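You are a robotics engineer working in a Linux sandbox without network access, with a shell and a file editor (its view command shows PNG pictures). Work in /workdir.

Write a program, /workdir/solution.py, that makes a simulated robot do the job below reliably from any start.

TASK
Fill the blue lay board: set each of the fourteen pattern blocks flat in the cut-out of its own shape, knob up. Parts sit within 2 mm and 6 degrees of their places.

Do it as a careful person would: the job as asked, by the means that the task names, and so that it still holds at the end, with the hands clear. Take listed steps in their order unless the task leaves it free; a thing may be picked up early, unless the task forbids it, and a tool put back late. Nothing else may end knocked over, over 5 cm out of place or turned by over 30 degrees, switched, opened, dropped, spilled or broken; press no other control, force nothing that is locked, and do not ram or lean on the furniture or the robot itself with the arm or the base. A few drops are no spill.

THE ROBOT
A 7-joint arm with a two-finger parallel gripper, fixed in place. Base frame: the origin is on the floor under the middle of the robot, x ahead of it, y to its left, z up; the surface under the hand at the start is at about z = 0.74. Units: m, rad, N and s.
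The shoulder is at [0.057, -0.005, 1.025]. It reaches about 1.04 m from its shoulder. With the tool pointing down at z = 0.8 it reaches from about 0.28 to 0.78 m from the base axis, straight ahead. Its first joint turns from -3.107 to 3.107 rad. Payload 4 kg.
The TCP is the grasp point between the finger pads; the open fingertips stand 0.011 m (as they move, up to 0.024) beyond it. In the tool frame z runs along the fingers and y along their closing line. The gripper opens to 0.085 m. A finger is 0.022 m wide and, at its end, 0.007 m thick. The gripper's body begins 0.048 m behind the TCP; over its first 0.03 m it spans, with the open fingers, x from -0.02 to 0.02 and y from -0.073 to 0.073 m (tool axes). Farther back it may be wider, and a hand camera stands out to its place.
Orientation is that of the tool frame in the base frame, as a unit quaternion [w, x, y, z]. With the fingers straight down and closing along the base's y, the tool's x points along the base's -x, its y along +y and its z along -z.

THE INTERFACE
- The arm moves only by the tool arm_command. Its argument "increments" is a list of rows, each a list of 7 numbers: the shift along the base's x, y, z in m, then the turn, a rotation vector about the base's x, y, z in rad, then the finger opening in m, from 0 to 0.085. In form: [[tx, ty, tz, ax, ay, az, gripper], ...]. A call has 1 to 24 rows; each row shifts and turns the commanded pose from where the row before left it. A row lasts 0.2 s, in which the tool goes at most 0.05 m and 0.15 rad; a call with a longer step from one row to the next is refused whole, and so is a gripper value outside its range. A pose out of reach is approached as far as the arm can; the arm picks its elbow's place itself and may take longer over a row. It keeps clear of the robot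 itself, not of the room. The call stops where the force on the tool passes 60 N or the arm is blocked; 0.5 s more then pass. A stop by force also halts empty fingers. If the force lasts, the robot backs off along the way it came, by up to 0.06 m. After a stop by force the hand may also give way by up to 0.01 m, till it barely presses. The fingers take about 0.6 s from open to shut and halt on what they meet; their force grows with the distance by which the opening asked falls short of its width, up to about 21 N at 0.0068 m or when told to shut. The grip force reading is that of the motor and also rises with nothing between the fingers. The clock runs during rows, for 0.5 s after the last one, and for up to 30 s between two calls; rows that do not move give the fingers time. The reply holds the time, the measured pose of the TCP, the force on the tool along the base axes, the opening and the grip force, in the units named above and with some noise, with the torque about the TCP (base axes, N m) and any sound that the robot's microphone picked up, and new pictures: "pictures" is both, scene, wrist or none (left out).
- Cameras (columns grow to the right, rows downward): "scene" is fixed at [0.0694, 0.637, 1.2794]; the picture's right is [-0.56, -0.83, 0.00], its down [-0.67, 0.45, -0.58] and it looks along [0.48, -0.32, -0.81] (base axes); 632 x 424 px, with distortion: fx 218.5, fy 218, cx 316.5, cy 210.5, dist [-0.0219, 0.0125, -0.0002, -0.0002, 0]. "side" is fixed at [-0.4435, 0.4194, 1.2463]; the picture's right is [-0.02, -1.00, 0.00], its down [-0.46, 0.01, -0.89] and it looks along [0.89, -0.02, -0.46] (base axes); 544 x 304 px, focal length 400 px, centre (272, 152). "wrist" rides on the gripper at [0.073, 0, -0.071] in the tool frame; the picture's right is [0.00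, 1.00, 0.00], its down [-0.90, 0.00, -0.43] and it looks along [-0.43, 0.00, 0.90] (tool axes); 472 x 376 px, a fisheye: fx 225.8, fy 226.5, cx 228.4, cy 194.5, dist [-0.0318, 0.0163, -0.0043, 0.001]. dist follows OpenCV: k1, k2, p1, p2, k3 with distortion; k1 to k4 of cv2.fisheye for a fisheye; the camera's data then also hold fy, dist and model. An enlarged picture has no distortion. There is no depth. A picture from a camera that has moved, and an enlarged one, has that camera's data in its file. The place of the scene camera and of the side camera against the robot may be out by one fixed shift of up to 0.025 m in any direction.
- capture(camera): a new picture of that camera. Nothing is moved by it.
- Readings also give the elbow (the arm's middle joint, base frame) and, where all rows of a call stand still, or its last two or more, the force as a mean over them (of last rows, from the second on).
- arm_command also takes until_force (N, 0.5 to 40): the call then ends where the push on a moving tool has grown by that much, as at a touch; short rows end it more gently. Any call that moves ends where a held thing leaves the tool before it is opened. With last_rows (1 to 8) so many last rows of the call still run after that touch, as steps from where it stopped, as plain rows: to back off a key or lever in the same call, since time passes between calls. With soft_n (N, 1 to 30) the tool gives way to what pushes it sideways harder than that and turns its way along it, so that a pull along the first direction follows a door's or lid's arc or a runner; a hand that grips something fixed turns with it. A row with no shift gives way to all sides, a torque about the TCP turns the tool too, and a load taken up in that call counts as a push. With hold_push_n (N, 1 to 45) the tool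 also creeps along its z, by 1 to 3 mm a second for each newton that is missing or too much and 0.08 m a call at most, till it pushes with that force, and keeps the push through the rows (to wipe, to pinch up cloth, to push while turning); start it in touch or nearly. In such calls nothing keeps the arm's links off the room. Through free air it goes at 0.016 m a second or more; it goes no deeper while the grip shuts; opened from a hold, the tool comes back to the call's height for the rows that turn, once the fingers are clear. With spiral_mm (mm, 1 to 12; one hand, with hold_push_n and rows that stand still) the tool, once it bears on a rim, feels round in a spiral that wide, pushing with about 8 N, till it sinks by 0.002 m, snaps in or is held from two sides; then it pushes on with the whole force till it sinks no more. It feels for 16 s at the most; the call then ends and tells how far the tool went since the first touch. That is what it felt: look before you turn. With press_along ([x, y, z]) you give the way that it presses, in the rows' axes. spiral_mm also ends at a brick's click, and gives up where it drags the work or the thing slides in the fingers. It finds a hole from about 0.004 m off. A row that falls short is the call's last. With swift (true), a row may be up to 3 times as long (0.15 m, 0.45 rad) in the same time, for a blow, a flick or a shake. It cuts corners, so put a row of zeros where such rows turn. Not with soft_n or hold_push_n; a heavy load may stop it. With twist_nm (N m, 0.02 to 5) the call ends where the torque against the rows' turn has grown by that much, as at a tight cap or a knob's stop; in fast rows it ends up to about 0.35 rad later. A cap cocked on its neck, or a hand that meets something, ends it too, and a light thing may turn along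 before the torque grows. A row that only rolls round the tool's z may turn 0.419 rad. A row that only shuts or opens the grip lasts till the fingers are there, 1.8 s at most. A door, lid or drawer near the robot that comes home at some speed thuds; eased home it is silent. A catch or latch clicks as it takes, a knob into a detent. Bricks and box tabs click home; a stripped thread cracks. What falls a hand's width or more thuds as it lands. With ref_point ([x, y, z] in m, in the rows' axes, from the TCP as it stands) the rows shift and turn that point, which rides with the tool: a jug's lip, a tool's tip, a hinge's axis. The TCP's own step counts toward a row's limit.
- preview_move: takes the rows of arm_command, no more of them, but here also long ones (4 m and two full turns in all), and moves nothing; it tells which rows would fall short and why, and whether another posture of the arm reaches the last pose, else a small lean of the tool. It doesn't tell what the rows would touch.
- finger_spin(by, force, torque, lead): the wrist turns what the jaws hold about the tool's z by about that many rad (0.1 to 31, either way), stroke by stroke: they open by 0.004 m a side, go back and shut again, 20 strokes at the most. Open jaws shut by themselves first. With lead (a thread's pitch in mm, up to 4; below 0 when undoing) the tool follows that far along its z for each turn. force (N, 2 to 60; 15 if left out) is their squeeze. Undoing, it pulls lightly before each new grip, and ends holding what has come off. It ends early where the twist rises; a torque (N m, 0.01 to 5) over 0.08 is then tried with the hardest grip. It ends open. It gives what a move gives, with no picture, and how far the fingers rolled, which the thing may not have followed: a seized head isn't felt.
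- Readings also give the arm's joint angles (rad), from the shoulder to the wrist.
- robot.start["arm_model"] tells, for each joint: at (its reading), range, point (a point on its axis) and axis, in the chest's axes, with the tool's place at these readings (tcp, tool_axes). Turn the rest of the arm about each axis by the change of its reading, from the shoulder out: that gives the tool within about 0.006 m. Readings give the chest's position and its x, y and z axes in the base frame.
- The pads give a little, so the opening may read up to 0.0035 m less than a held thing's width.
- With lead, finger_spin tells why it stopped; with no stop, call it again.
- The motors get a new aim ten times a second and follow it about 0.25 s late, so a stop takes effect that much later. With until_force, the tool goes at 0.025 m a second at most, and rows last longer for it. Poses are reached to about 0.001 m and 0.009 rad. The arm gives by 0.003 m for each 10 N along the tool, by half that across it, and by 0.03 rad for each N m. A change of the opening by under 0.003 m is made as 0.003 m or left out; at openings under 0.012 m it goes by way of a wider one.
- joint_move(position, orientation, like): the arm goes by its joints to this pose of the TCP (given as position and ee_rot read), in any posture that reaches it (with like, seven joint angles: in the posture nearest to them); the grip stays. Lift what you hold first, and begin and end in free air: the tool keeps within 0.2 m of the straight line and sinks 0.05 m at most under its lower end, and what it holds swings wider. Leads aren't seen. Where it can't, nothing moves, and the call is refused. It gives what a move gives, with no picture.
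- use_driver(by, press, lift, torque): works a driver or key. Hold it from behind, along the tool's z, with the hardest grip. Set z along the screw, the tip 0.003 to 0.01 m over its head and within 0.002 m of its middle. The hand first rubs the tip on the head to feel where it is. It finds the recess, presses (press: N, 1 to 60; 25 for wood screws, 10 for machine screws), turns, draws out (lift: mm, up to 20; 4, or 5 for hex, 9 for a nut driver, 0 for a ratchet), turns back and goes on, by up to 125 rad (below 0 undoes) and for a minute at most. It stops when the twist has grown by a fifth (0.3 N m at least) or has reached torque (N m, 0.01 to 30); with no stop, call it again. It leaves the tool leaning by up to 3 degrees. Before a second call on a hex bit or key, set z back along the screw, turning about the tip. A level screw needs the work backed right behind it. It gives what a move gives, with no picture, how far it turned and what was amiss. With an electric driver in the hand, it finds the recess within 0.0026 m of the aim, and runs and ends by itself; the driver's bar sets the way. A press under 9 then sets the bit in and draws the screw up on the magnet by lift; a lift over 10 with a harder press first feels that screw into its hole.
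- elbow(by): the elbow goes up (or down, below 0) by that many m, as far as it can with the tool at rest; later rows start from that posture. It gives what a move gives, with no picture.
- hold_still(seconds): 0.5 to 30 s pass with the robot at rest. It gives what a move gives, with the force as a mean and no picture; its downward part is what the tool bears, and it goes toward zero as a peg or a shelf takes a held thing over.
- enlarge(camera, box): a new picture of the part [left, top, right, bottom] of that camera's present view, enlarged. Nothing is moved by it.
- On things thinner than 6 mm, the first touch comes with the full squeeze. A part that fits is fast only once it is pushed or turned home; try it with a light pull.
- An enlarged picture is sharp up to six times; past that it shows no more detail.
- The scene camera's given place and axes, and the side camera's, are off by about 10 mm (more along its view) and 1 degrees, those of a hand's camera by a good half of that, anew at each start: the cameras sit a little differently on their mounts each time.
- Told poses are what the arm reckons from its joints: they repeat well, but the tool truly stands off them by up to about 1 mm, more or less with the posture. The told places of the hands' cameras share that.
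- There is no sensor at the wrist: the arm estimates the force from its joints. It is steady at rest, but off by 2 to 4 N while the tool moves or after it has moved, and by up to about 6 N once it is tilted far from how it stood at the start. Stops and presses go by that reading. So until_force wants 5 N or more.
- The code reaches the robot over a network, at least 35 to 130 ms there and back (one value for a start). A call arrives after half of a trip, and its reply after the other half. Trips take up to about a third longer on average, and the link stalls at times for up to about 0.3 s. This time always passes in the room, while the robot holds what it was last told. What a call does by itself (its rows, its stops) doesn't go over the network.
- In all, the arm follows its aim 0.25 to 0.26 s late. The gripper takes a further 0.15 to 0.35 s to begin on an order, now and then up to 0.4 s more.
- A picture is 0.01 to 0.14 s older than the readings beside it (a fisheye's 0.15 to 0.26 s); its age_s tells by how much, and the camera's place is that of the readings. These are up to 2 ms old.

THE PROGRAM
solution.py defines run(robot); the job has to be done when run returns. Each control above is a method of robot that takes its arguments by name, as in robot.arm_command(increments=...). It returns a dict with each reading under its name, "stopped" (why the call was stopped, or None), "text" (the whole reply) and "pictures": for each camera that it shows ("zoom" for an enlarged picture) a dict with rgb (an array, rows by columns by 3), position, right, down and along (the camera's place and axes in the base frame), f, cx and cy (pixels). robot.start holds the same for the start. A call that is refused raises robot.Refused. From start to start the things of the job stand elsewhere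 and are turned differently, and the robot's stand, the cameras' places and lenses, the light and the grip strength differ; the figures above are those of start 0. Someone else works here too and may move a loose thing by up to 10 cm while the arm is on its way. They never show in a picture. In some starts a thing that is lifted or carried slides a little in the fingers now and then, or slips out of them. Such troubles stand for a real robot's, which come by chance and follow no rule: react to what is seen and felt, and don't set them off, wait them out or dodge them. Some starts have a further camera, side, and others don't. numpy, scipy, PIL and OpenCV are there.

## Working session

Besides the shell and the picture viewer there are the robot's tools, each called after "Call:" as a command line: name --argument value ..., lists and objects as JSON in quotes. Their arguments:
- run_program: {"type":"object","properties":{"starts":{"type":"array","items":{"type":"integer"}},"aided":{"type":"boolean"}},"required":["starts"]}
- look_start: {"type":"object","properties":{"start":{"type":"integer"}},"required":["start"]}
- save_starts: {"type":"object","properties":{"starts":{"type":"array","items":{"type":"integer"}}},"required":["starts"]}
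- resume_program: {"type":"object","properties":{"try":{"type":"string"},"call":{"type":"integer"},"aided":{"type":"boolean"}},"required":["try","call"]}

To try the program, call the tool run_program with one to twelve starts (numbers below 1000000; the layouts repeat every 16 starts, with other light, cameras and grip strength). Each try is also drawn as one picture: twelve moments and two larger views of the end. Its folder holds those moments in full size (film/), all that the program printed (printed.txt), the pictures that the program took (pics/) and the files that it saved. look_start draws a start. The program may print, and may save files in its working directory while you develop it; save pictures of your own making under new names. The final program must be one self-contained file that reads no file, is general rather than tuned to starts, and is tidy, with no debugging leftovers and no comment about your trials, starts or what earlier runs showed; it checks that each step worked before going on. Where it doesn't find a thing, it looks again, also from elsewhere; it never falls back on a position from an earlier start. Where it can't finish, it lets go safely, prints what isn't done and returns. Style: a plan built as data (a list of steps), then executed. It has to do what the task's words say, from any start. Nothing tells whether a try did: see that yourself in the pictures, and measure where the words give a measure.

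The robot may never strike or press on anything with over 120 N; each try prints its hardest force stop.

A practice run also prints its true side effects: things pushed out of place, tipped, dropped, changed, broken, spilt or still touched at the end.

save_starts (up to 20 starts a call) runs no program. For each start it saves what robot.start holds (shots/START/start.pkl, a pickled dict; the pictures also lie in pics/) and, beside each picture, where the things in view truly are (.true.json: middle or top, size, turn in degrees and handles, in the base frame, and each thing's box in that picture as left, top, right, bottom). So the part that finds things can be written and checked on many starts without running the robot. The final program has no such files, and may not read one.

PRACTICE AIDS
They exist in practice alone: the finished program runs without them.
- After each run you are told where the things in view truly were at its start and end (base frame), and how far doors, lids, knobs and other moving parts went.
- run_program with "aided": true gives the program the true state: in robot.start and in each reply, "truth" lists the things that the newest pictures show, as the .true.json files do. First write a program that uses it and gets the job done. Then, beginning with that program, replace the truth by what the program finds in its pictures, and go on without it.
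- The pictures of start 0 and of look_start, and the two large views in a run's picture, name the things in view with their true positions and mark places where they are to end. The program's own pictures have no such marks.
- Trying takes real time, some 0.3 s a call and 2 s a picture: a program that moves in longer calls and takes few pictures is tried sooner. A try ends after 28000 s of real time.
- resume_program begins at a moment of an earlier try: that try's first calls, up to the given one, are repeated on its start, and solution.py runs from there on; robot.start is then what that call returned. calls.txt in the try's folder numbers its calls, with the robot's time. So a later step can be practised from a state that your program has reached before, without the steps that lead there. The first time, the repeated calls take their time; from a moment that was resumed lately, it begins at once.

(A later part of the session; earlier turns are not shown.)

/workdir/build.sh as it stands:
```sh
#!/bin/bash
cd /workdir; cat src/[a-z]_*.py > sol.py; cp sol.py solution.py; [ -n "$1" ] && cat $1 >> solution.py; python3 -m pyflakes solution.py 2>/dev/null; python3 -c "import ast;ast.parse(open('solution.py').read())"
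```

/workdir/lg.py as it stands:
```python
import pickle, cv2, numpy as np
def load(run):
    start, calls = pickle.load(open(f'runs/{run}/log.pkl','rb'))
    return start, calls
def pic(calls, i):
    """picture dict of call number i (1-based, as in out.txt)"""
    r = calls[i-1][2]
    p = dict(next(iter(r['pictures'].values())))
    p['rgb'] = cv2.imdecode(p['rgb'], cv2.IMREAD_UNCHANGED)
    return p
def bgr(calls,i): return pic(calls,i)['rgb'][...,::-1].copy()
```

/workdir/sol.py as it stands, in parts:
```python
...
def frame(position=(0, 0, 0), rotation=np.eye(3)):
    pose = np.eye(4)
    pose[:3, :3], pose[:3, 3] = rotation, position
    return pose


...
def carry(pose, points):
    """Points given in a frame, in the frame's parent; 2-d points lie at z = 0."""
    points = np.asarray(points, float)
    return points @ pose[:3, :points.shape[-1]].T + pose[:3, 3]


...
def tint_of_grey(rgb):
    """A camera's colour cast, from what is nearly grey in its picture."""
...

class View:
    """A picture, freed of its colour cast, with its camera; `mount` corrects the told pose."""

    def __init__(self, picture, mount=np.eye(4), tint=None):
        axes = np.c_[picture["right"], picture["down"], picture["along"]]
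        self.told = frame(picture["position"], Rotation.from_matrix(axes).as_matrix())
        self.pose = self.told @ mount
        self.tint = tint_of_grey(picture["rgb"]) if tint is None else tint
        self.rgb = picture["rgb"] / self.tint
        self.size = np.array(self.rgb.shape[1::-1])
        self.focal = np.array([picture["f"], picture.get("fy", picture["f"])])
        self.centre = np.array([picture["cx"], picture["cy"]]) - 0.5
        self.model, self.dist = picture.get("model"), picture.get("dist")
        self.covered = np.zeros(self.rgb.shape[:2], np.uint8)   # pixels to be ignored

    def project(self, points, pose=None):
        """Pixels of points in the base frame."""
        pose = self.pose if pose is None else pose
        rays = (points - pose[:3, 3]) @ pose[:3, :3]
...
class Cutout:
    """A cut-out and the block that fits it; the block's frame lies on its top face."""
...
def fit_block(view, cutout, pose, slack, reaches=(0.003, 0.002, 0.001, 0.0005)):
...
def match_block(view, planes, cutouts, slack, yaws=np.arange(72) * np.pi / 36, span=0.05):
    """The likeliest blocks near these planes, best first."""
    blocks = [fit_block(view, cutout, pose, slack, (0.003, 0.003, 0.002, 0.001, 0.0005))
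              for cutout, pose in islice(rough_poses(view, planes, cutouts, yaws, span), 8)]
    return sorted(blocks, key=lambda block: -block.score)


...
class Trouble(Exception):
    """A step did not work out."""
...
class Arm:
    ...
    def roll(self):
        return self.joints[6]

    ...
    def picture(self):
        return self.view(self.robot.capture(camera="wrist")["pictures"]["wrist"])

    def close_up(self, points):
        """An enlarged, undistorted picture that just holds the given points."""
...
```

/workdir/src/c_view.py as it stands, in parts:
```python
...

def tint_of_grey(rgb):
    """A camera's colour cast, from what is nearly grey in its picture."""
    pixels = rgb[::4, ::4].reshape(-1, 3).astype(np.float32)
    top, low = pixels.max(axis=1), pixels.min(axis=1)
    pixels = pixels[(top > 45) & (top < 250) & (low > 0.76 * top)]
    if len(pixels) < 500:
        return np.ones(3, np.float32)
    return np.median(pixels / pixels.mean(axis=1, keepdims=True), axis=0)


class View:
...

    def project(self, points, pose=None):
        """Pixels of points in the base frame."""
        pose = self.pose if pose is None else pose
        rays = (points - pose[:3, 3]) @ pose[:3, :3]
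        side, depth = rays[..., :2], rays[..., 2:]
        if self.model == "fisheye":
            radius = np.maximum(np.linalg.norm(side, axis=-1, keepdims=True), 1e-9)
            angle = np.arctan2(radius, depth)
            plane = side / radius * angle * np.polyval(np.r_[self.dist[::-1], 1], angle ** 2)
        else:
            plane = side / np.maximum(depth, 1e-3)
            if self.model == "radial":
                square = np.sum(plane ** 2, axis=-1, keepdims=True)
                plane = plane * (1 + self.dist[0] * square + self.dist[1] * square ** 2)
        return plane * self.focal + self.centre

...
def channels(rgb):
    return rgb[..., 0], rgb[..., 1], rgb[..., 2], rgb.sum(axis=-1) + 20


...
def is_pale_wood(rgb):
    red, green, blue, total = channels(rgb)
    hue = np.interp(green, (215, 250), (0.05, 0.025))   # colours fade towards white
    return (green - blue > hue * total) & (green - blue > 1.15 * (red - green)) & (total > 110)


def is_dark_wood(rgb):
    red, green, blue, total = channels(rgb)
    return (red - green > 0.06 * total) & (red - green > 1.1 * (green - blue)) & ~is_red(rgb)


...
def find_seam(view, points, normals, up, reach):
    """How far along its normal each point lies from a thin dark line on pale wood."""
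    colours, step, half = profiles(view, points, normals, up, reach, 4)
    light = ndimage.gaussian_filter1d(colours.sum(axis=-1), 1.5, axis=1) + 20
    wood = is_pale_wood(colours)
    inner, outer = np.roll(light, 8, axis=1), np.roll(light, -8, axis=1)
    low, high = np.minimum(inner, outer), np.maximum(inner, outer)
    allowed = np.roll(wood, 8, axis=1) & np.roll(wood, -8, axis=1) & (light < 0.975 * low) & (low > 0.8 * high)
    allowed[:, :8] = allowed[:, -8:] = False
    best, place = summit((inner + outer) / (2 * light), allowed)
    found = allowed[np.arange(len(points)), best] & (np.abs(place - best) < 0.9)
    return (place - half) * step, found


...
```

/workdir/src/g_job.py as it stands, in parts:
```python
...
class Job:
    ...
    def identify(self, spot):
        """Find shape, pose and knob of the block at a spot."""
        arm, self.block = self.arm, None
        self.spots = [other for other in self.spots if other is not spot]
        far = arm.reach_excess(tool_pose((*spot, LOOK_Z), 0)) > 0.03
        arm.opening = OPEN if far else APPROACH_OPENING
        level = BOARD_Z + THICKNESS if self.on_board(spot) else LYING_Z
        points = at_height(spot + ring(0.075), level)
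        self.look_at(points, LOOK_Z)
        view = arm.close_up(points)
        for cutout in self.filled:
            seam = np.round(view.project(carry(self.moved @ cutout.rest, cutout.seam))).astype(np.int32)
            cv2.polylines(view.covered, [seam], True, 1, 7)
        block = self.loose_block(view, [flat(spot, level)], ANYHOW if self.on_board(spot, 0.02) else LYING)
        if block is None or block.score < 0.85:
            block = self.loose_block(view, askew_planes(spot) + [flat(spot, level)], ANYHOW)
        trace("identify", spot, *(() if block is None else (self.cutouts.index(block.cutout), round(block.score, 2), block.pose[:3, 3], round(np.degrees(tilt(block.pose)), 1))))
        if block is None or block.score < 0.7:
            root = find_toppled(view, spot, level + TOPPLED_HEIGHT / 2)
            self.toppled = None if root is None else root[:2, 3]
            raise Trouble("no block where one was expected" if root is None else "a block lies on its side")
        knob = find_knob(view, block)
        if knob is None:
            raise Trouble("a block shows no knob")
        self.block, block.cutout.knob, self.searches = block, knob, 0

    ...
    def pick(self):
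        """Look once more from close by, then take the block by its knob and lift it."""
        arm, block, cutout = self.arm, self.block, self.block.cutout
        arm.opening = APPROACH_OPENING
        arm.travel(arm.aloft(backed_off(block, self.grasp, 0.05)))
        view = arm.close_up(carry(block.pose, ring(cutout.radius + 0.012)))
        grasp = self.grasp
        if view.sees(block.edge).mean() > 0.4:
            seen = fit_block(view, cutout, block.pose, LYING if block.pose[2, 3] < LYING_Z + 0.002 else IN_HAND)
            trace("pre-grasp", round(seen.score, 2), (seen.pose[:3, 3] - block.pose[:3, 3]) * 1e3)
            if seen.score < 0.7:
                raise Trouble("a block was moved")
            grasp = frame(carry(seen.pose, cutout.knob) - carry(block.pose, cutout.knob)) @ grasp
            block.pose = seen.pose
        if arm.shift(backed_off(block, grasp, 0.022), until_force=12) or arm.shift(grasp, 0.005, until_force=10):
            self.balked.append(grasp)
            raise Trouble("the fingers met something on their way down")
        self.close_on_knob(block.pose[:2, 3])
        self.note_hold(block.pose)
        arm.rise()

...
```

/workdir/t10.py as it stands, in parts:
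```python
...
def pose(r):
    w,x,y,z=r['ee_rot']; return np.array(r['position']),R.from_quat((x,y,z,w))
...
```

View /tmp/b.png

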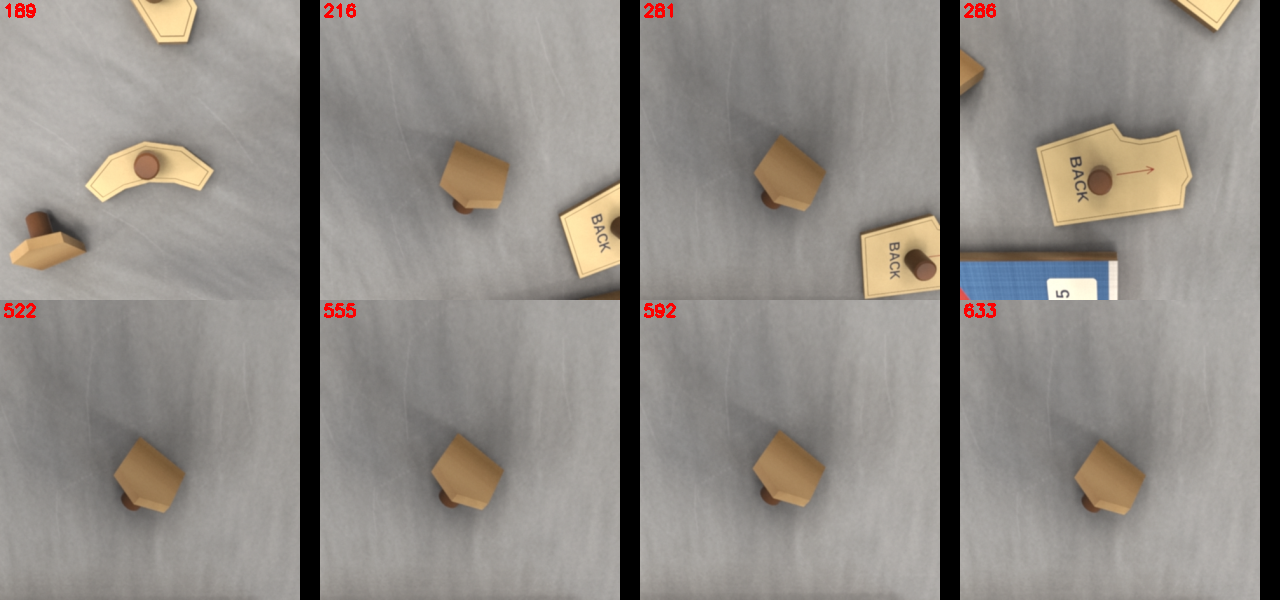

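View /tmp/a.png

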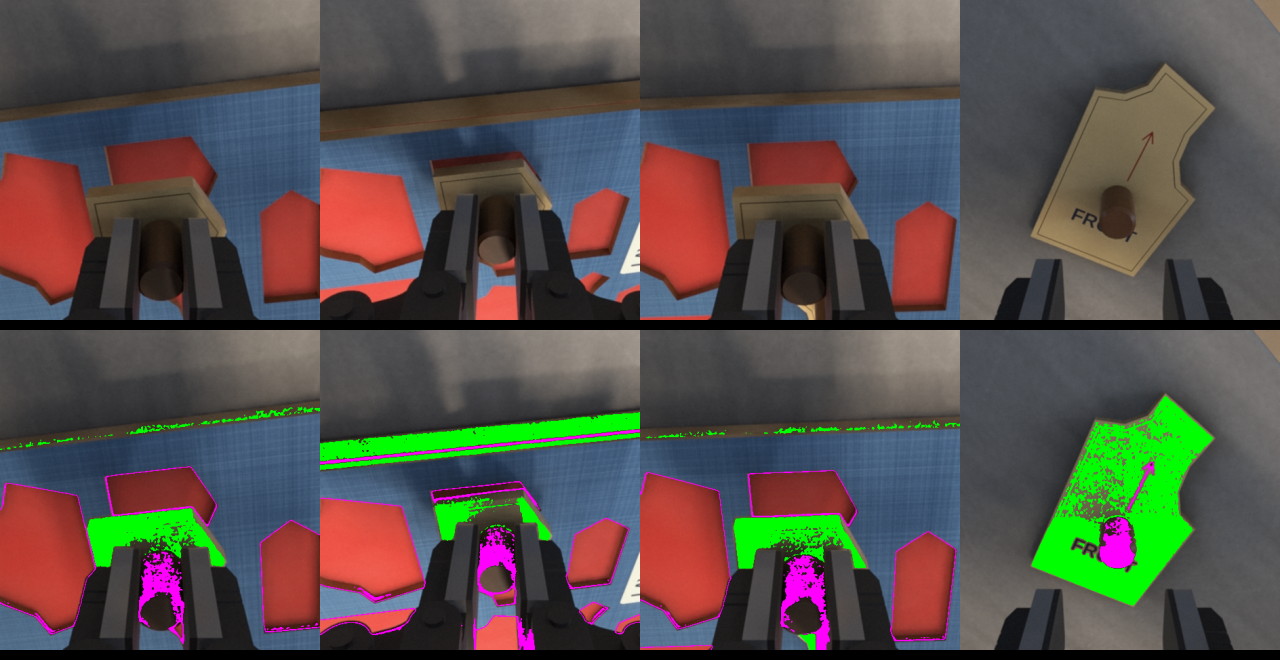

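```bash
cd /workdir && cat > hue2.py <<'E'
import pickle,numpy as np
res=pickle.load(open('/tmp/hue.pkl','rb'))
bins=[30,70,100,130,170,215,256]
for run,T,W,B in res:
    s=''
    for lo,hi in zip(bins,bins[1:]):
        w=W[(W[:,0]>=lo)&(W[:,0]<hi),1]; b=B[(B[:,0]>=lo)&(B[:,0]<hi),1]
        s+=' | %3s %3s'%('%d'%(1e3*np.percentile(w,3)) if len(w)>100 else '','%d'%(1e3*np.percentile(b,99.5)) if len(b)>300 else '')
    print(run[5:].replace('_start',' ').ljust(9),'%.2f'%(T[0]/T[2]),s)
E
python3 hue2.py
```

```text
006 1     1.04  |  27  26 |  79  30 |  82  25 |  78  21 |  74  25 |  75    
007 11    1.06  |  25  24 |  83  19 |  83   3 |  79  24 |  77  27 |  75  28
007 7     1.24  |  45  29 |  75  18 |  76  20 |  80  24 |  78   3 |  69    
007 9     1.07  |  74  13 |  85   5 |  84   7 |  83   5 |  78  16 |  78    
008 0     0.98  |      13 |  28  15 |  50  17 |  77  19 |  75  17 |  76  27
008 2     1.20  |  42  26 |  67  11 |  74  10 |  80  26 |  79  11 |  76    
008 3     1.13  |  17  30 |  34  13 |  63   7 |  82  10 |  82  13 |  64  13
008 4     0.94  |      21 |  24  21 |  62  13 |  69  13 |  73  26 |  74    
008 5     1.05  |      27 |  38  11 |  80   6 |  80   5 |  77  13 |  71  20
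008 6     1.16  |  53  10 |  82   7 |  85   3 |  82  13 |  77     |        
009 10    1.08  |  78  24 |  79  20 |  81  10 |  82  16 |  77  15 |  56  27
009 12    1.01  |      18 |  27  23 |  52  17 |  79  24 |  77  34 |  78  34
009 13    1.13  |  57  27 |  57  20 |  47  11 |  55  24 |  75  15 |        
009 14    1.15  |      21 |  34  14 |  63  13 |  70  13 |  68  26 |      20
009 15    0.94  |      21 |      23 |  44  24 |  78  21 |  75  21 |  74  32
009 5     1.05  |      29 |  44  15 |  79  25 |  81  29 |  77  32 |  73  33
009 8     1.03  |  30  26 |  83  17 |  83   7 |  52   4 |  77  26 |  77    
017 2000  1.08  |      21 |  54  11 |  75   8 |  76   7 |  73  26 |  79    
017 2001  1.28  |      22 |  39  13 |  73   9 |  78  23 |  77  29 |        
017 2002  1.21  |  28  25 |  67  21 |  80  15 |  84  26 |  79  26 |  74  32
017 2005  1.04  |      21 |      25 |  47  18 |  72  14 |  71  37 |  69  38
020 1025  1.05  |      30 |  87  21 |  85   5 |  82  32 |  78  29 |  73  31
020 2003  1.15  |      30 |  40  25 |  66  26 |  82  26 |  78  28 |  68  31
020 2004  1.07  |      21 |  23  21 |  55  10 |  71   7 |  69  35 |  70  31
027 1035  1.24  |      17 |  39  19 |  82   8 |  80  25 |  75  27 |  69  33
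027 1057  0.88  |      23 |  14  14 |  45  17 |  79  29 |  78  32 |  78  33
027 1058  1.05  |  15  13 |  58  10 |  81  16 |  79  35 |      26 |        
027 3046  0.97  |  15  23 |  54  10 |  82   8 |  83  12 |  80  29 |  78  31
027 3052  1.01  |      28 |  20  17 |  78  17 |  78  28 |  75  29 |  73  31
027 3061  1.15  |      24 |  25  24 |  56   9 |  60  26 |  75  27 |  75  32
027 3066  1.19  |      27 |      22 |  49  26 |  84  23 |  79  19 |  57  15
027 3118  1.15  |  43  20 |  62  12 |  72  23 |  78  25 |  76  31 |  70  31
028 4003  1.15  |  18  19 |  72   7 |  77   9 |  80   8 |  75  33 |  68    
028 4004  1.03  |      28 |  28  24 |  71  13 |  80   9 |  74  30 |  67    
028 4006  0.91  |  24  24 |  71  15 |  82  21 |  79  24 |  77  85 |  71  84
028 4007  1.08  |      27 |  78  25 |  81  23 |  78   6 |  75  27 |  57  28
028 4008  1.15  |  15  27 |  71  12 |  79  22 |  81  29 |  78  29 |  71  33
028 4009  1.03  |      23 |  47  18 |  82  19 |  82  13 |  79  33 |  79  33
028 4010  1.12  |      15 |  33  12 |  60   6 |  78  18 |  79  12 |  79    
028 4011  1.10  |       8 |  73   4 |  77  17 |  78  26 |  75  28 |  77    
029 4012  1.13  |  47  21 |  77  14 |  81   7 |  80  28 |  75  31 |  75    
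029 4013  1.12  |  19  20 |  63  13 |  79  19 |  81  18 |  77  31 |        
029 4014  1.10  |  20  28 |  52  15 |  81  18 |  81  19 |  78  31 |        
029 4015  1.14  |  29  23 |  66   7 |  78   7 |  80  10 |  78  15 |  72    
029 4016  1.00  |      27 |  48  11 |  77   9 |  73   9 |  69  26 |        
029 4017  1.05  |      23 |      24 |  35  28 |  68  27 |  77  31 |  76  34
029 4018  0.99  |  13  22 |  62  19 |  83  22 |  81  32 |  78  33 |        
029 4021  1.20  |   7  14 |  44  10 |  47  24 |  32  30 |  68  34 |        
030 4012  1.13  |  43  22 |  77  15 |  81   6 |  79   4 |  76  13 |  71    
030 4017  1.05  |      19 |      23 |  36  17 |  72  27 |  77  30 |  76  33
030 4021  1.20  |  17  15 |  47   9 |  49  21 |  37  30 |  73  34 |      29
```

```bash
cd /workdir && cp -r src src_v2 && python3 - <<'E'
import re
p='src/c_view.py'; s=open(p).read()
s=s.replace('''class View:
    """A picture, freed of its colour cast, with its camera; `mount` corrects the told pose."""

    def __init__(self, picture, mount=np.eye(4), tint=None):
        axes = np.c_[picture["right"], picture["down"], picture["along"]]
        self.told = frame(picture["position"], Rotation.from_matrix(axes).as_matrix())
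        self.pose = self.told @ mount
        self.tint = tint_of_grey(picture["rgb"]) if tint is None else tint
''','''class View:
    """A picture, freed of its colour cast, with its camera; `mount` corrects the told pose."""

    def __init__(self, picture, mount=np.eye(4), tint=None):
        axes = np.c_[picture["right"], picture["down"], picture["along"]]
        self.told = frame(picture["position"], Rotation.from_matrix(axes).as_matrix())
        self.pose = self.told @ mount
        self.tint = tint_of_grey(picture["rgb"])
        if tint is not None:    # the camera's usual cast, but bluer in the shade
            self.tint = tint * np.clip(self.tint / tint, (0.88, 0.98, 1.0), (1.0, 1.02, 1.14))
''')
open(p,'w').write(s)
E
./build.sh
cat > ev.py <<'E'
"""Re-run recorded vision cases with the present code."""
import sys,pickle,os,glob
os.environ['OMP_NUM_THREADS']='1'
from lg import *
import sol as S
cv2.setNumThreads(1)
def mk(d):
    c=S.Cutout.__new__(S.Cutout); c.__dict__.update(d); return c
def view(calls,case):
    p=pic(calls,case['call']); v=S.View(p,case['mount'],case['tint'])
    v.covered=np.unpackbits(case['covered'])[:v.covered.size].reshape(v.covered.shape).astype(np.uint8); return v
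KINDS=os.environ.get('KINDS','pick,measure,judge,identify').split(',')
def one(run):
    D=pickle.load(open(f'/tmp/cases/{run}.pkl','rb')); _,calls=load(run); out=[]
    for case in D['cases']:
        k=case['kind']
        if k not in KINDS: continue
        v=view(calls,case)
        if k=='identify':
            cuts=[mk(c) for c in case['cuts']]; b=S.match_block(v,case['planes'],cuts,case['slack'])[0]; c=cuts[case['which']]
            d=np.abs(S.carry(b.pose,b.cutout.edge).mean(0)-S.carry(case['out'],c.edge).mean(0)).max() if len(b.cutout.edge)!=len(c.edge) else np.abs(S.carry(b.pose,b.cutout.edge)-S.carry(case['out'],c.edge)).max()
        else:
            c=mk(case['cut']); b=S.fit_block(v,c,case['pose'],case['slack']); d=np.abs(S.carry(b.pose,c.edge)-S.carry(case['out'],c.edge))[:,:2].max()
        out.append((run,case['call'],k,case['score'],b.score,d*1e3))
    return out
if __name__=='__main__':
    from multiprocessing import Pool
    runs=sys.argv[2:] or sorted(os.path.basename(f)[:-4] for f in glob.glob('/tmp/cases/*.pkl'))
    with Pool(2) as p: res=sum(p.map(one,runs,1),[])
    pickle.dump(res,open(sys.argv[1],'wb'))
    for k in KINDS:
        a=np.array([r[3:] for r in res if r[2]==k]); g=a[:,0]>0.4
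        print(k,len(a),'old',np.round(np.percentile(a[g,0],[0,1,5,25,50]),2),'new',np.round(np.percentile(a[g,1],[0,1,5,25,50]),2),'shift mm',np.round(np.percentile(a[g,2],[50,95,99,100]),2))
    for r in res:
        if abs(r[4]-r[3])>0.08 or (r[3]>0.4 and r[5]>0.5) or r[4]<0.85: print(*r[:3],'%.2f -> %.2f  %.2f mm'%r[3:])
E
time python3 ev.py /tmp/ev1.pkl
```

```text
pick 260 old [0.6  0.7  0.98 0.99 1.  ] new [0.96 0.97 0.98 0.99 1.  ] shift mm [0.   0.   0.01 0.08]
measure 659 old [0.52 0.92 0.96 0.98 0.99] new [0.22 0.94 0.96 0.98 0.99] shift mm [0.   0.01 0.03 0.09]
judge 392 old [0.81 0.95 0.98 1.   1.  ] new [0.53 0.93 0.98 1.   1.  ] shift mm [0.   0.   0.01 0.16]
identify 269 old [0.8  0.83 0.91 0.99 1.  ] new [0.85 0.88 0.91 0.99 1.  ] shift mm [0.   0.   0.02 0.2 ]
020_start1025 65 pick 0.03 -> 0.03  0.00 mm
020_start1025 395 identify 0.00 -> 0.00  0.00 mm
020_start2003 369 identify 0.00 -> 0.00  0.00 mm
020_start2004 65 pick 0.00 -> 0.00  0.00 mm
020_start2004 502 identify 0.00 -> 0.00  0.00 mm
027_start1058 124 identify 0.00 -> 0.00  0.00 mm
027_start1058 412 identify 0.10 -> 0.10  0.04 mm
027_start1058 438 identify 0.00 -> 0.00  0.00 mm
027_start3052 410 identify 0.34 -> 0.34  0.05 mm
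027_start3061 472 identify 0.85 -> 0.85  0.00 mm
027_start3066 148 judge 0.81 -> 0.83  0.16 mm
027_start3066 231 measure 1.00 -> 0.22  0.08 mm
027_start3066 450 judge 1.00 -> 0.87  0.02 mm
027_start3066 470 judge 0.99 -> 0.53  0.05 mm
027_start3118 400 identify 0.29 -> 0.30  0.17 mm
030_start4021 70 measure 0.69 -> 0.99  0.07 mm
030_start4021 72 measure 0.58 -> 0.99  0.04 mm
030_start4021 141 measure 0.52 -> 0.99  0.04 mm
030_start4021 375 identify 0.85 -> 1.00  0.03 mm
030_start4021 379 pick 0.63 -> 1.00  0.01 mm
030_start4021 407 identify 0.80 -> 1.00  0.02 mm
030_start4021 411 pick 0.60 -> 1.00  0.08 mm
030_start4021 439 identify 0.80 -> 1.00  0.02 mm
030_start4021 443 pick 0.68 -> 1.00  0.01 mm
030_start4021 471 identify 0.80 -> 1.00  0.02 mm
030_start4021 475 pick 0.72 -> 1.00  0.01 mm
030_start4021 618 identify 0.01 -> 0.03  36.06 mm
real	1m53.636s
user	3m34.519s
sys	0m0.990s
```

```bash
cd /workdir && cp src_v2/c_view.py src/c_view.py && python3 - <<'E'
p='src/c_view.py'; s=open(p).read()
s=s.replace('''    wood = is_pale_wood(colours)
    inner, outer = np.roll(light, 8, axis=1), np.roll(light, -8, axis=1)
    low, high = np.minimum(inner, outer), np.maximum(inner, outer)
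    allowed = np.roll(wood, 8, axis=1) & np.roll(wood, -8, axis=1) & (light < 0.975 * low) & (low > 0.8 * high)
''','''    inner, outer = np.roll(light, 8, axis=1), np.roll(light, -8, axis=1)
    low, high = np.minimum(inner, outer), np.maximum(inner, outer)
    allowed = is_wood_on_both_sides(np.roll(colours, 8, axis=1), np.roll(colours, -8, axis=1))
    allowed &= (light < 0.975 * low) & (low > 0.8 * high)
''')
s=s.replace('''def is_dark_wood(rgb):''','''def is_wood_on_both_sides(one, other):
    """Whether two colours are both pale wood, or the same faint yellow, as that is in the shade."""
    hues = [(rgb[..., 1] - rgb[..., 2]) / channels(rgb)[3] for rgb in (one, other)]
    red, green, blue, total = channels((one + other) / 2)
    shaded = (green - blue > 0.022 * total) & (green - blue > 1.15 * (red - green)) & (total > 80)
    return is_pale_wood(one) & is_pale_wood(other) | shaded & (np.abs(hues[0] - hues[1]) < 0.02)


def is_dark_wood(rgb):''')
open(p,'w').write(s)
E
./build.sh; time python3 ev.py /tmp/ev2.pkl
```

```text
pick 260 old [0.6  0.7  0.98 0.99 1.  ] new [0.96 0.97 0.98 0.99 1.  ] shift mm [0.   0.   0.01 0.08]
measure 659 old [0.52 0.92 0.96 0.98 0.99] new [0.92 0.94 0.96 0.98 0.99] shift mm [0.   0.01 0.02 0.21]
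judge 392 old [0.81 0.95 0.98 1.   1.  ] new [0.89 0.95 0.98 1.   1.  ] shift mm [0.   0.   0.01 0.21]
identify 269 old [0.8  0.83 0.91 0.99 1.  ] new [0.85 0.88 0.91 0.99 1.  ] shift mm [0.   0.   0.02 0.22]
020_start1025 65 pick 0.03 -> 0.03  0.47 mm
020_start1025 395 identify 0.00 -> 0.00  0.00 mm
020_start2003 369 identify 0.00 -> 0.00  0.00 mm
020_start2004 65 pick 0.00 -> 0.00  0.00 mm
020_start2004 502 identify 0.00 -> 0.00  0.00 mm
027_start1058 124 identify 0.00 -> 0.00  0.00 mm
027_start1058 412 identify 0.10 -> 0.09  0.68 mm
027_start1058 438 identify 0.00 -> 0.00  0.00 mm
027_start3052 410 identify 0.34 -> 0.34  0.08 mm
027_start3061 472 identify 0.85 -> 0.85  0.00 mm
027_start3066 148 judge 0.81 -> 0.89  0.21 mm
027_start3066 454 judge 0.90 -> 0.99  0.02 mm
027_start3118 400 identify 0.29 -> 0.31  0.20 mm
030_start4021 70 measure 0.69 -> 0.99  0.07 mm
030_start4021 72 measure 0.58 -> 0.99  0.02 mm
030_start4021 141 measure 0.52 -> 0.99  0.03 mm
030_start4021 375 identify 0.85 -> 1.00  0.03 mm
030_start4021 379 pick 0.63 -> 1.00  0.01 mm
030_start4021 407 identify 0.80 -> 1.00  0.02 mm
030_start4021 411 pick 0.60 -> 1.00  0.08 mm
030_start4021 439 identify 0.80 -> 1.00  0.02 mm
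030_start4021 443 pick 0.68 -> 1.00  0.02 mm
030_start4021 471 identify 0.80 -> 1.00  0.02 mm
030_start4021 475 pick 0.72 -> 1.00  0.01 mm
030_start4021 618 identify 0.01 -> 0.01  0.00 mm
real	2m1.595s
user	3m49.707s
sys	0m0.827s
```

```bash
cd /workdir && cat > sheet2.py <<'E'
import sys
from lg import *
ims=[]
for a in sys.argv[1:]:
    run,ids=a.split(':'); _,c=load(run)
    for i in ids.split(','):
        im=bgr(c,int(i)); s=min(320/im.shape[1],300/im.shape[0]); im=cv2.resize(im,None,fx=s,fy=s,interpolation=cv2.INTER_AREA)
        im=np.pad(im,((0,300-im.shape[0]),(0,320-im.shape[1]),(0,0))); cv2.putText(im,run[-4:]+':'+i,(3,16),0,0.55,(0,0,255),2); ims.append(im)
while len(ims)%4: ims.append(np.zeros_like(ims[0]))
cv2.imwrite('/tmp/a.png',np.vstack([np.hstack(ims[i:i+4]) for i in range(0,len(ims),4)]))
E
python3 sheet2.py 027_start3066:148,231,450,470 027_start3061:472 027_start3052:410 027_start3118:400 027_start1058:412
```

```text
(no output)
```

View /tmp/a.png

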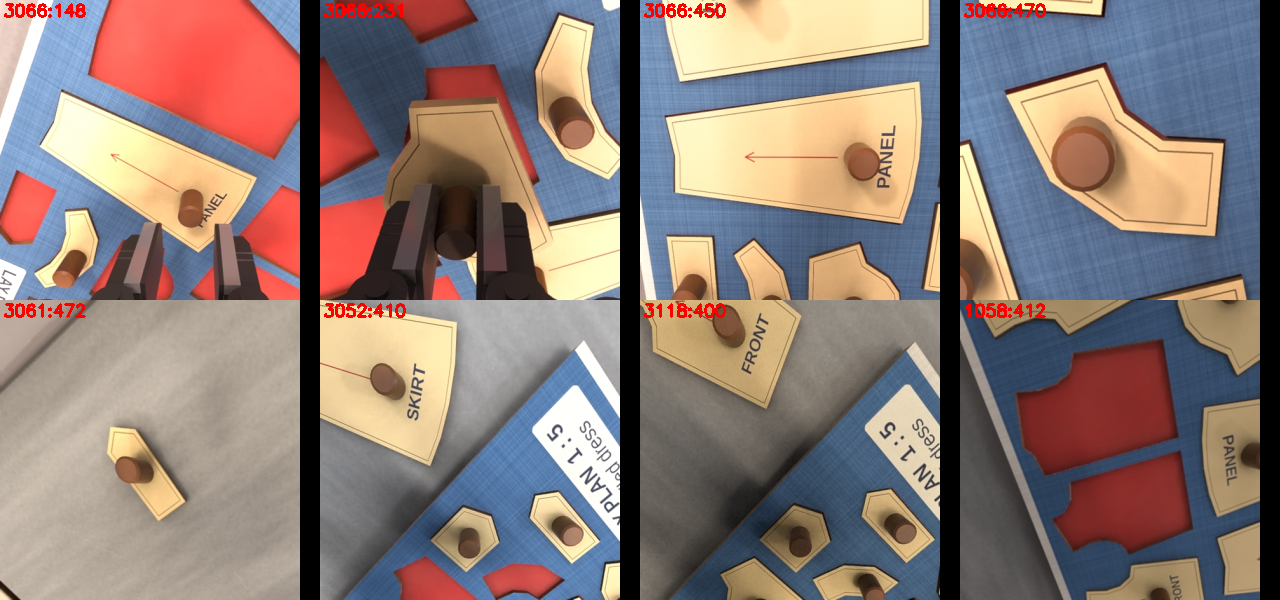

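```bash
cd /workdir && python3 - <<'E'
p='src/c_view.py'; s=open(p).read()
s=s.replace('''def tint_of_grey(rgb):
    """A camera's colour cast, from what is nearly grey in its picture."""
    pixels = rgb[::4, ::4].reshape(-1, 3).astype(np.float32)
    top, low = pixels.max(axis=1), pixels.min(axis=1)
    pixels = pixels[(top > 45) & (top < 250) & (low > 0.76 * top)]
    if len(pixels) < 500:
        return np.ones(3, np.float32)
    return np.median(pixels / pixels.mean(axis=1, keepdims=True), axis=0)
''','''def tint_of_grey(rgb, share=0.04):
    """A picture's colour cast, from what is nearly grey in it, if that is a large enough share."""
    pixels = rgb[::4, ::4].reshape(-1, 3).astype(np.float32)
    top, low = pixels.max(axis=1), pixels.min(axis=1)
    grey = pixels[(top > 45) & (top < 250) & (low > 0.76 * top)]
    if len(grey) < share * len(pixels):
        return np.ones(3, np.float32)
    return np.median(grey / grey.mean(axis=1, keepdims=True), axis=0)
''')
s=s.replace('''    def project(self, points, pose=None):''','''    def allow_for_shade(self):
        """Take the blue of the shade out of a picture that shows mostly bench."""
        self.rgb /= np.clip(tint_of_grey(self.rgb, 0.6), (0.88, 0.98, 1.0), (1.0, 1.02, 1.14))

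    def project(self, points, pose=None):''')
old=s[s.index('def is_wood_on_both_sides'):s.index('def is_dark_wood')]
s=s.replace(old,'''def is_same_wood(one, other):
    """Whether two colours are both pale wood, or at least of one and the same faint yellow."""
    hues = [(rgb[..., 1] - rgb[..., 2]) / channels(rgb)[3] for rgb in (one, other)]
    red, green, blue, total = channels((one + other) / 2)
    yellow = (green - blue > 0.022 * total) & (green - blue > 0.9 * (red - green)) & (total > 80)
    return (is_pale_wood(one) & is_pale_wood(other)) | (yellow & (np.abs(hues[0] - hues[1]) < 0.02))


''').replace('is_wood_on_both_sides','is_same_wood')
open(p,'w').write(s)
p='src/g_job.py'; s=open(p).read()
s=s.replace('''        view = arm.close_up(points)
        for cutout in self.filled:''','''        view = arm.close_up(points)
        view.allow_for_shade()
        for cutout in self.filled:''')
s=s.replace('''            if seen.score < 0.7:
                raise Trouble("a block was moved")''','''            if seen.score < 0.5:
                raise Trouble("a block was moved")''')
open(p,'w').write(s)
s=open('ev.py').read().replace("cuts=[mk(c)","v.allow_for_shade(); cuts=[mk(c)"); open('ev.py','w').write(s)
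E
./build.sh; time python3 ev.py /tmp/ev3.pkl
```

```text
pick 260 old [0.6  0.7  0.98 0.99 1.  ] new [0.96 0.97 0.98 0.99 1.  ] shift mm [0.   0.   0.01 0.08]
measure 659 old [0.52 0.92 0.96 0.98 0.99] new [0.92 0.94 0.96 0.98 0.99] shift mm [0.   0.01 0.03 0.23]
judge 392 old [0.81 0.95 0.98 1.   1.  ] new [0.89 0.95 0.98 1.   1.  ] shift mm [0.   0.   0.01 0.21]
identify 269 old [0.8  0.83 0.91 0.99 1.  ] new [0.85 0.88 0.91 0.99 1.  ] shift mm [0.   0.   0.02 0.22]
020_start1025 65 pick 0.03 -> 0.03  0.47 mm
020_start1025 395 identify 0.00 -> 0.00  0.00 mm
020_start2003 369 identify 0.00 -> 0.00  0.00 mm
020_start2004 65 pick 0.00 -> 0.00  0.00 mm
020_start2004 502 identify 0.00 -> 0.00  0.00 mm
027_start1058 124 identify 0.00 -> 0.00  0.00 mm
027_start1058 412 identify 0.10 -> 0.11  7.47 mm
027_start1058 438 identify 0.00 -> 0.00  0.00 mm
027_start3052 410 identify 0.34 -> 0.34  0.54 mm
027_start3061 472 identify 0.85 -> 0.85  0.00 mm
027_start3066 148 judge 0.81 -> 0.89  0.21 mm
027_start3066 454 judge 0.90 -> 0.99  0.02 mm
027_start3118 400 identify 0.29 -> 0.31  0.20 mm
030_start4021 70 measure 0.69 -> 0.99  0.07 mm
030_start4021 72 measure 0.58 -> 0.99  0.02 mm
030_start4021 141 measure 0.52 -> 0.99  0.03 mm
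030_start4021 375 identify 0.85 -> 1.00  0.03 mm
030_start4021 379 pick 0.63 -> 1.00  0.01 mm
030_start4021 407 identify 0.80 -> 1.00  0.02 mm
030_start4021 411 pick 0.60 -> 1.00  0.08 mm
030_start4021 439 identify 0.80 -> 1.00  0.02 mm
030_start4021 443 pick 0.68 -> 1.00  0.02 mm
030_start4021 471 identify 0.80 -> 1.00  0.02 mm
030_start4021 475 pick 0.72 -> 1.00  0.01 mm
030_start4021 618 identify 0.01 -> 0.04  36.10 mm
real	2m7.064s
user	3m57.182s
sys	0m0.697s
```

```bash
cd /workdir && grep -l "toppled?" runs/*/out.txt; for r in $(ls runs | grep "^01[0-6]_"); do echo "== $r"; grep "DROP\|toppled?\|RIGHTED" runs/$r/out.txt | cut -c1-150; done | head -150
```

```text
runs/011_start3/out.txt
runs/012_start3/out.txt
runs/013_start10/out.txt
runs/020_start1025/out.txt
runs/020_start2003/out.txt
runs/020_start2004/out.txt
runs/027_start1058/out.txt
runs/027_start3052/out.txt
runs/027_start3118/out.txt
runs/030_start4021/out.txt
== 010_start0
160 DROP [('skirt block', [0.096, 0.44, 0.753], 0), ('bodice block', [0.217, 0.44, 0.772], 6), ('facing block', [0.149, 0.345, 0.753], 0)]
225 DROP [('sleeve block', [0.434, 0.362, 0.785], 41)]
294 DROP [('skirt block', [0.096, 0.44, 0.753], 0), ('facing block', [0.149, 0.345, 0.753], 0), ('pocket block', [0.22, 0.408, 0.781], 45)]
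359 DROP [('skirt block', [0.476, 0.372, 0.773], 0), ('collar block', [0.619, 0.378, 0.753], 0)]
430 DROP [('facing block', [0.149, 0.345, 0.753], 0), ('cuff block', [0.208, 0.387, 0.768], 108)]
481 DROP [('bodice block', [0.364, 0.332, 0.787], 26)]
554 DROP [('facing block', [0.245, 0.392, 0.778], 45), ('cuff block', [0.206, 0.384, 0.767], 103)]
694 DROP [('bodice block', [0.346, 0.393, 0.783], 34), ('cuff block', [0.193, 0.359, 0.764], 31)]
798 DROP [('bodice block', [0.346, 0.393, 0.783], 34), ('collar block', [0.435, 0.328, 0.77], 101)]
892 DROP [('bodice block', [0.369, 0.377, 0.782], 32), ('collar block', [0.435, 0.328, 0.77], 101)]
== 010_start13
168 DROP [('bodice block', [0.394, 0.37, 0.78], 26)]
255 DROP [('bodice block', [0.248, 0.578, 0.764], 31)]
325 DROP [('skirt block', [0.283, 0.502, 0.782], 27)]
397 DROP [('bodice block', [0.251, 0.546, 0.781], 29)]
466 DROP [('cuff block', [0.352, 0.299, 0.765], 115)]
517 DROP [('bodice block', [0.244, 0.422, 0.773], 0), ('sleeve block', [0.152, 0.313, 0.753], 0)]
622 DROP [('sleeve block', [0.253, 0.525, 0.781], 26)]
666 DROP [('sleeve block', [0.293, 0.521, 0.787], 29)]
740 DROP [('collar block', [0.277, 0.501, 0.773], 0)]
1184 DROP [('cuff block', [0.349, 0.298, 0.765], 115), ('cuff block', [0.314, 0.354, 0.793], 0)]
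== 011_start3
171 DROP []
223 toppled? 0.17 [0.4  0.17] -0.3490658503988658
266 DROP [('pocket block', [0.406, -0.002, 0.77], 7)]
313 DROP [('pocket block', [0.47, 0.009, 0.769], 8)]
365 toppled? 1.25 [0.52 0.02] 0.6981317007977318
== 012_start3
 59 toppled? 0.13 [ 0.51 -0.01] 0.4363323129985824
153 DROP [('yoke block', [0.46, 0.313, 0.753], 0)]
183 toppled? 0.14 [ 0.5  -0.05] 0.6981317007977318
207 DROP [('yoke block', [0.374, -0.157, 0.769], 111)]
237 toppled? 1.95 [ 0.39 -0.15] -1.134464013796315
241 toppled? 1.98 [ 0.39 -0.15] -1.134464013796315
258 RIGHTED [('yoke block', [0.389, -0.364, 0.753], 0), ('cuff block', [0.311, -0.264, 0.753], 0)]
282 DROP [('pocket block', [0.536, -0.055, 0.771], 16)]
379 DROP []
476 DROP [('cuff block', [0.518, 0.087, 0.763], 104)]
506 toppled? 1.91 [0.52 0.09] 2.617993877991494
510 toppled? 1.93 [0.52 0.09] 2.617993877991494
575 DROP [('cuff block', [0.367, -0.298, 0.749], 104)]
605 toppled? 1.88 [0.52 0.08] 2.617993877991494
609 toppled? 1.88 [0.52 0.08] 2.617993877991494
623 toppled? 2.0 [ 0.37 -0.3 ] -0.4363323129985831
627 toppled? 1.99 [ 0.36 -0.29] -0.4363323129985831
644 RIGHTED [('cuff block', [0.364, -0.294, 0.753], 0)]
714 toppled? 1.9 [0.53 0.09] 2.530727415391778
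718 toppled? 1.91 [0.53 0.09] 2.530727415391778
864 DROP [('collar block', [0.533, -0.381, 0.753], 0)]
913 DROP [('cuff block', [0.496, 0.208, 0.749], 103)]
963 DROP [('collar block', [0.488, -0.032, 0.771], 100)]
993 toppled? 1.96 [ 0.49 -0.04] 2.356194490192345
997 toppled? 1.95 [ 0.49 -0.04] 2.356194490192345
1015 RIGHTED [('collar block', [0.513, -0.282, 0.753], 0)]
1019 toppled? 2.0 [0.5 0.2] 1.9198621771937623
1023 toppled? 1.99 [0.5 0.2] 1.9198621771937623
1040 RIGHTED [('cuff block', [0.479, 0.171, 0.753], 0)]
1109 toppled? 1.1 [ 0.38 -0.06] 1.3962634015954636
1133 DROP [('cuff block', [0.477, 0.208, 0.749], 104)]
1187 toppled? 1.68 [0.48 0.2 ] 1.7453292519943295
1215 toppled? 1.99 [0.48 0.2 ] 1.5707963267948963
1219 toppled? 2.0 [0.48 0.2 ] 1.5707963267948963
1236 RIGHTED [('cuff block', [0.479, 0.172, 0.753], 0)]
== 013_start10
 80 DROP [('skirt block', [0.575, -0.182, 0.753], 0), ('cuff block', [0.515, -0.081, 0.764], 111)]
110 toppled? 1.93 [ 0.52 -0.08] 2.617993877991494
114 toppled? 1.92 [ 0.52 -0.08] 2.617993877991494
130 RIGHTED [('skirt block', [0.388, 0.316, 0.753], 0), ('cuff block', [0.505, 0.386, 0.753], 0), ('cuff block', [0.569, 0.29, 0.753], 0)]
134 toppled? 0.35 [ 0.59 -0.14] -1.4835298641951804
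158 DROP [('collar block', [0.393, -0.026, 0.77], 101)]
188 toppled? 1.99 [ 0.39 -0.03] 1.0471975511965976
192 toppled? 1.99 [ 0.39 -0.03] 1.0471975511965976
208 RIGHTED [('bodice block', [0.427, -0.284, 0.753], 0), ('collar block', [0.508, -0.301, 0.753], 0)]
338 DROP [('pocket block', [0.35, 0.07, 0.753], 0)]
439 DROP [('cuff block', [0.496, -0.033, 0.765], 115)]
469 toppled? 1.91 [ 0.5  -0.03] -2.0071286397934798
473 toppled? 1.9 [ 0.5  -0.03] -2.0071286397934798
490 RIGHTED [('cuff block', [0.422, -0.248, 0.753], 0)]
610 DROP [('yoke block', [0.37, 0.315, 0.751], 111)]
666 toppled? 1.93 [0.35 0.31] 1.5707963267948963
670 toppled? 1.94 [0.35 0.31] 1.5707963267948963
686 RIGHTED [('yoke block', [0.387, 0.281, 0.753], 0)]
726 DROP [('facing block', [0.392, 0.138, 0.768], 117)]
756 toppled? 1.92 [0.38 0.14] 1.7453292519943295
760 toppled? 1.96 [0.38 0.14] 1.658062789394613
776 RIGHTED [('facing block', [0.543, 0.286, 0.753], 0)]
```

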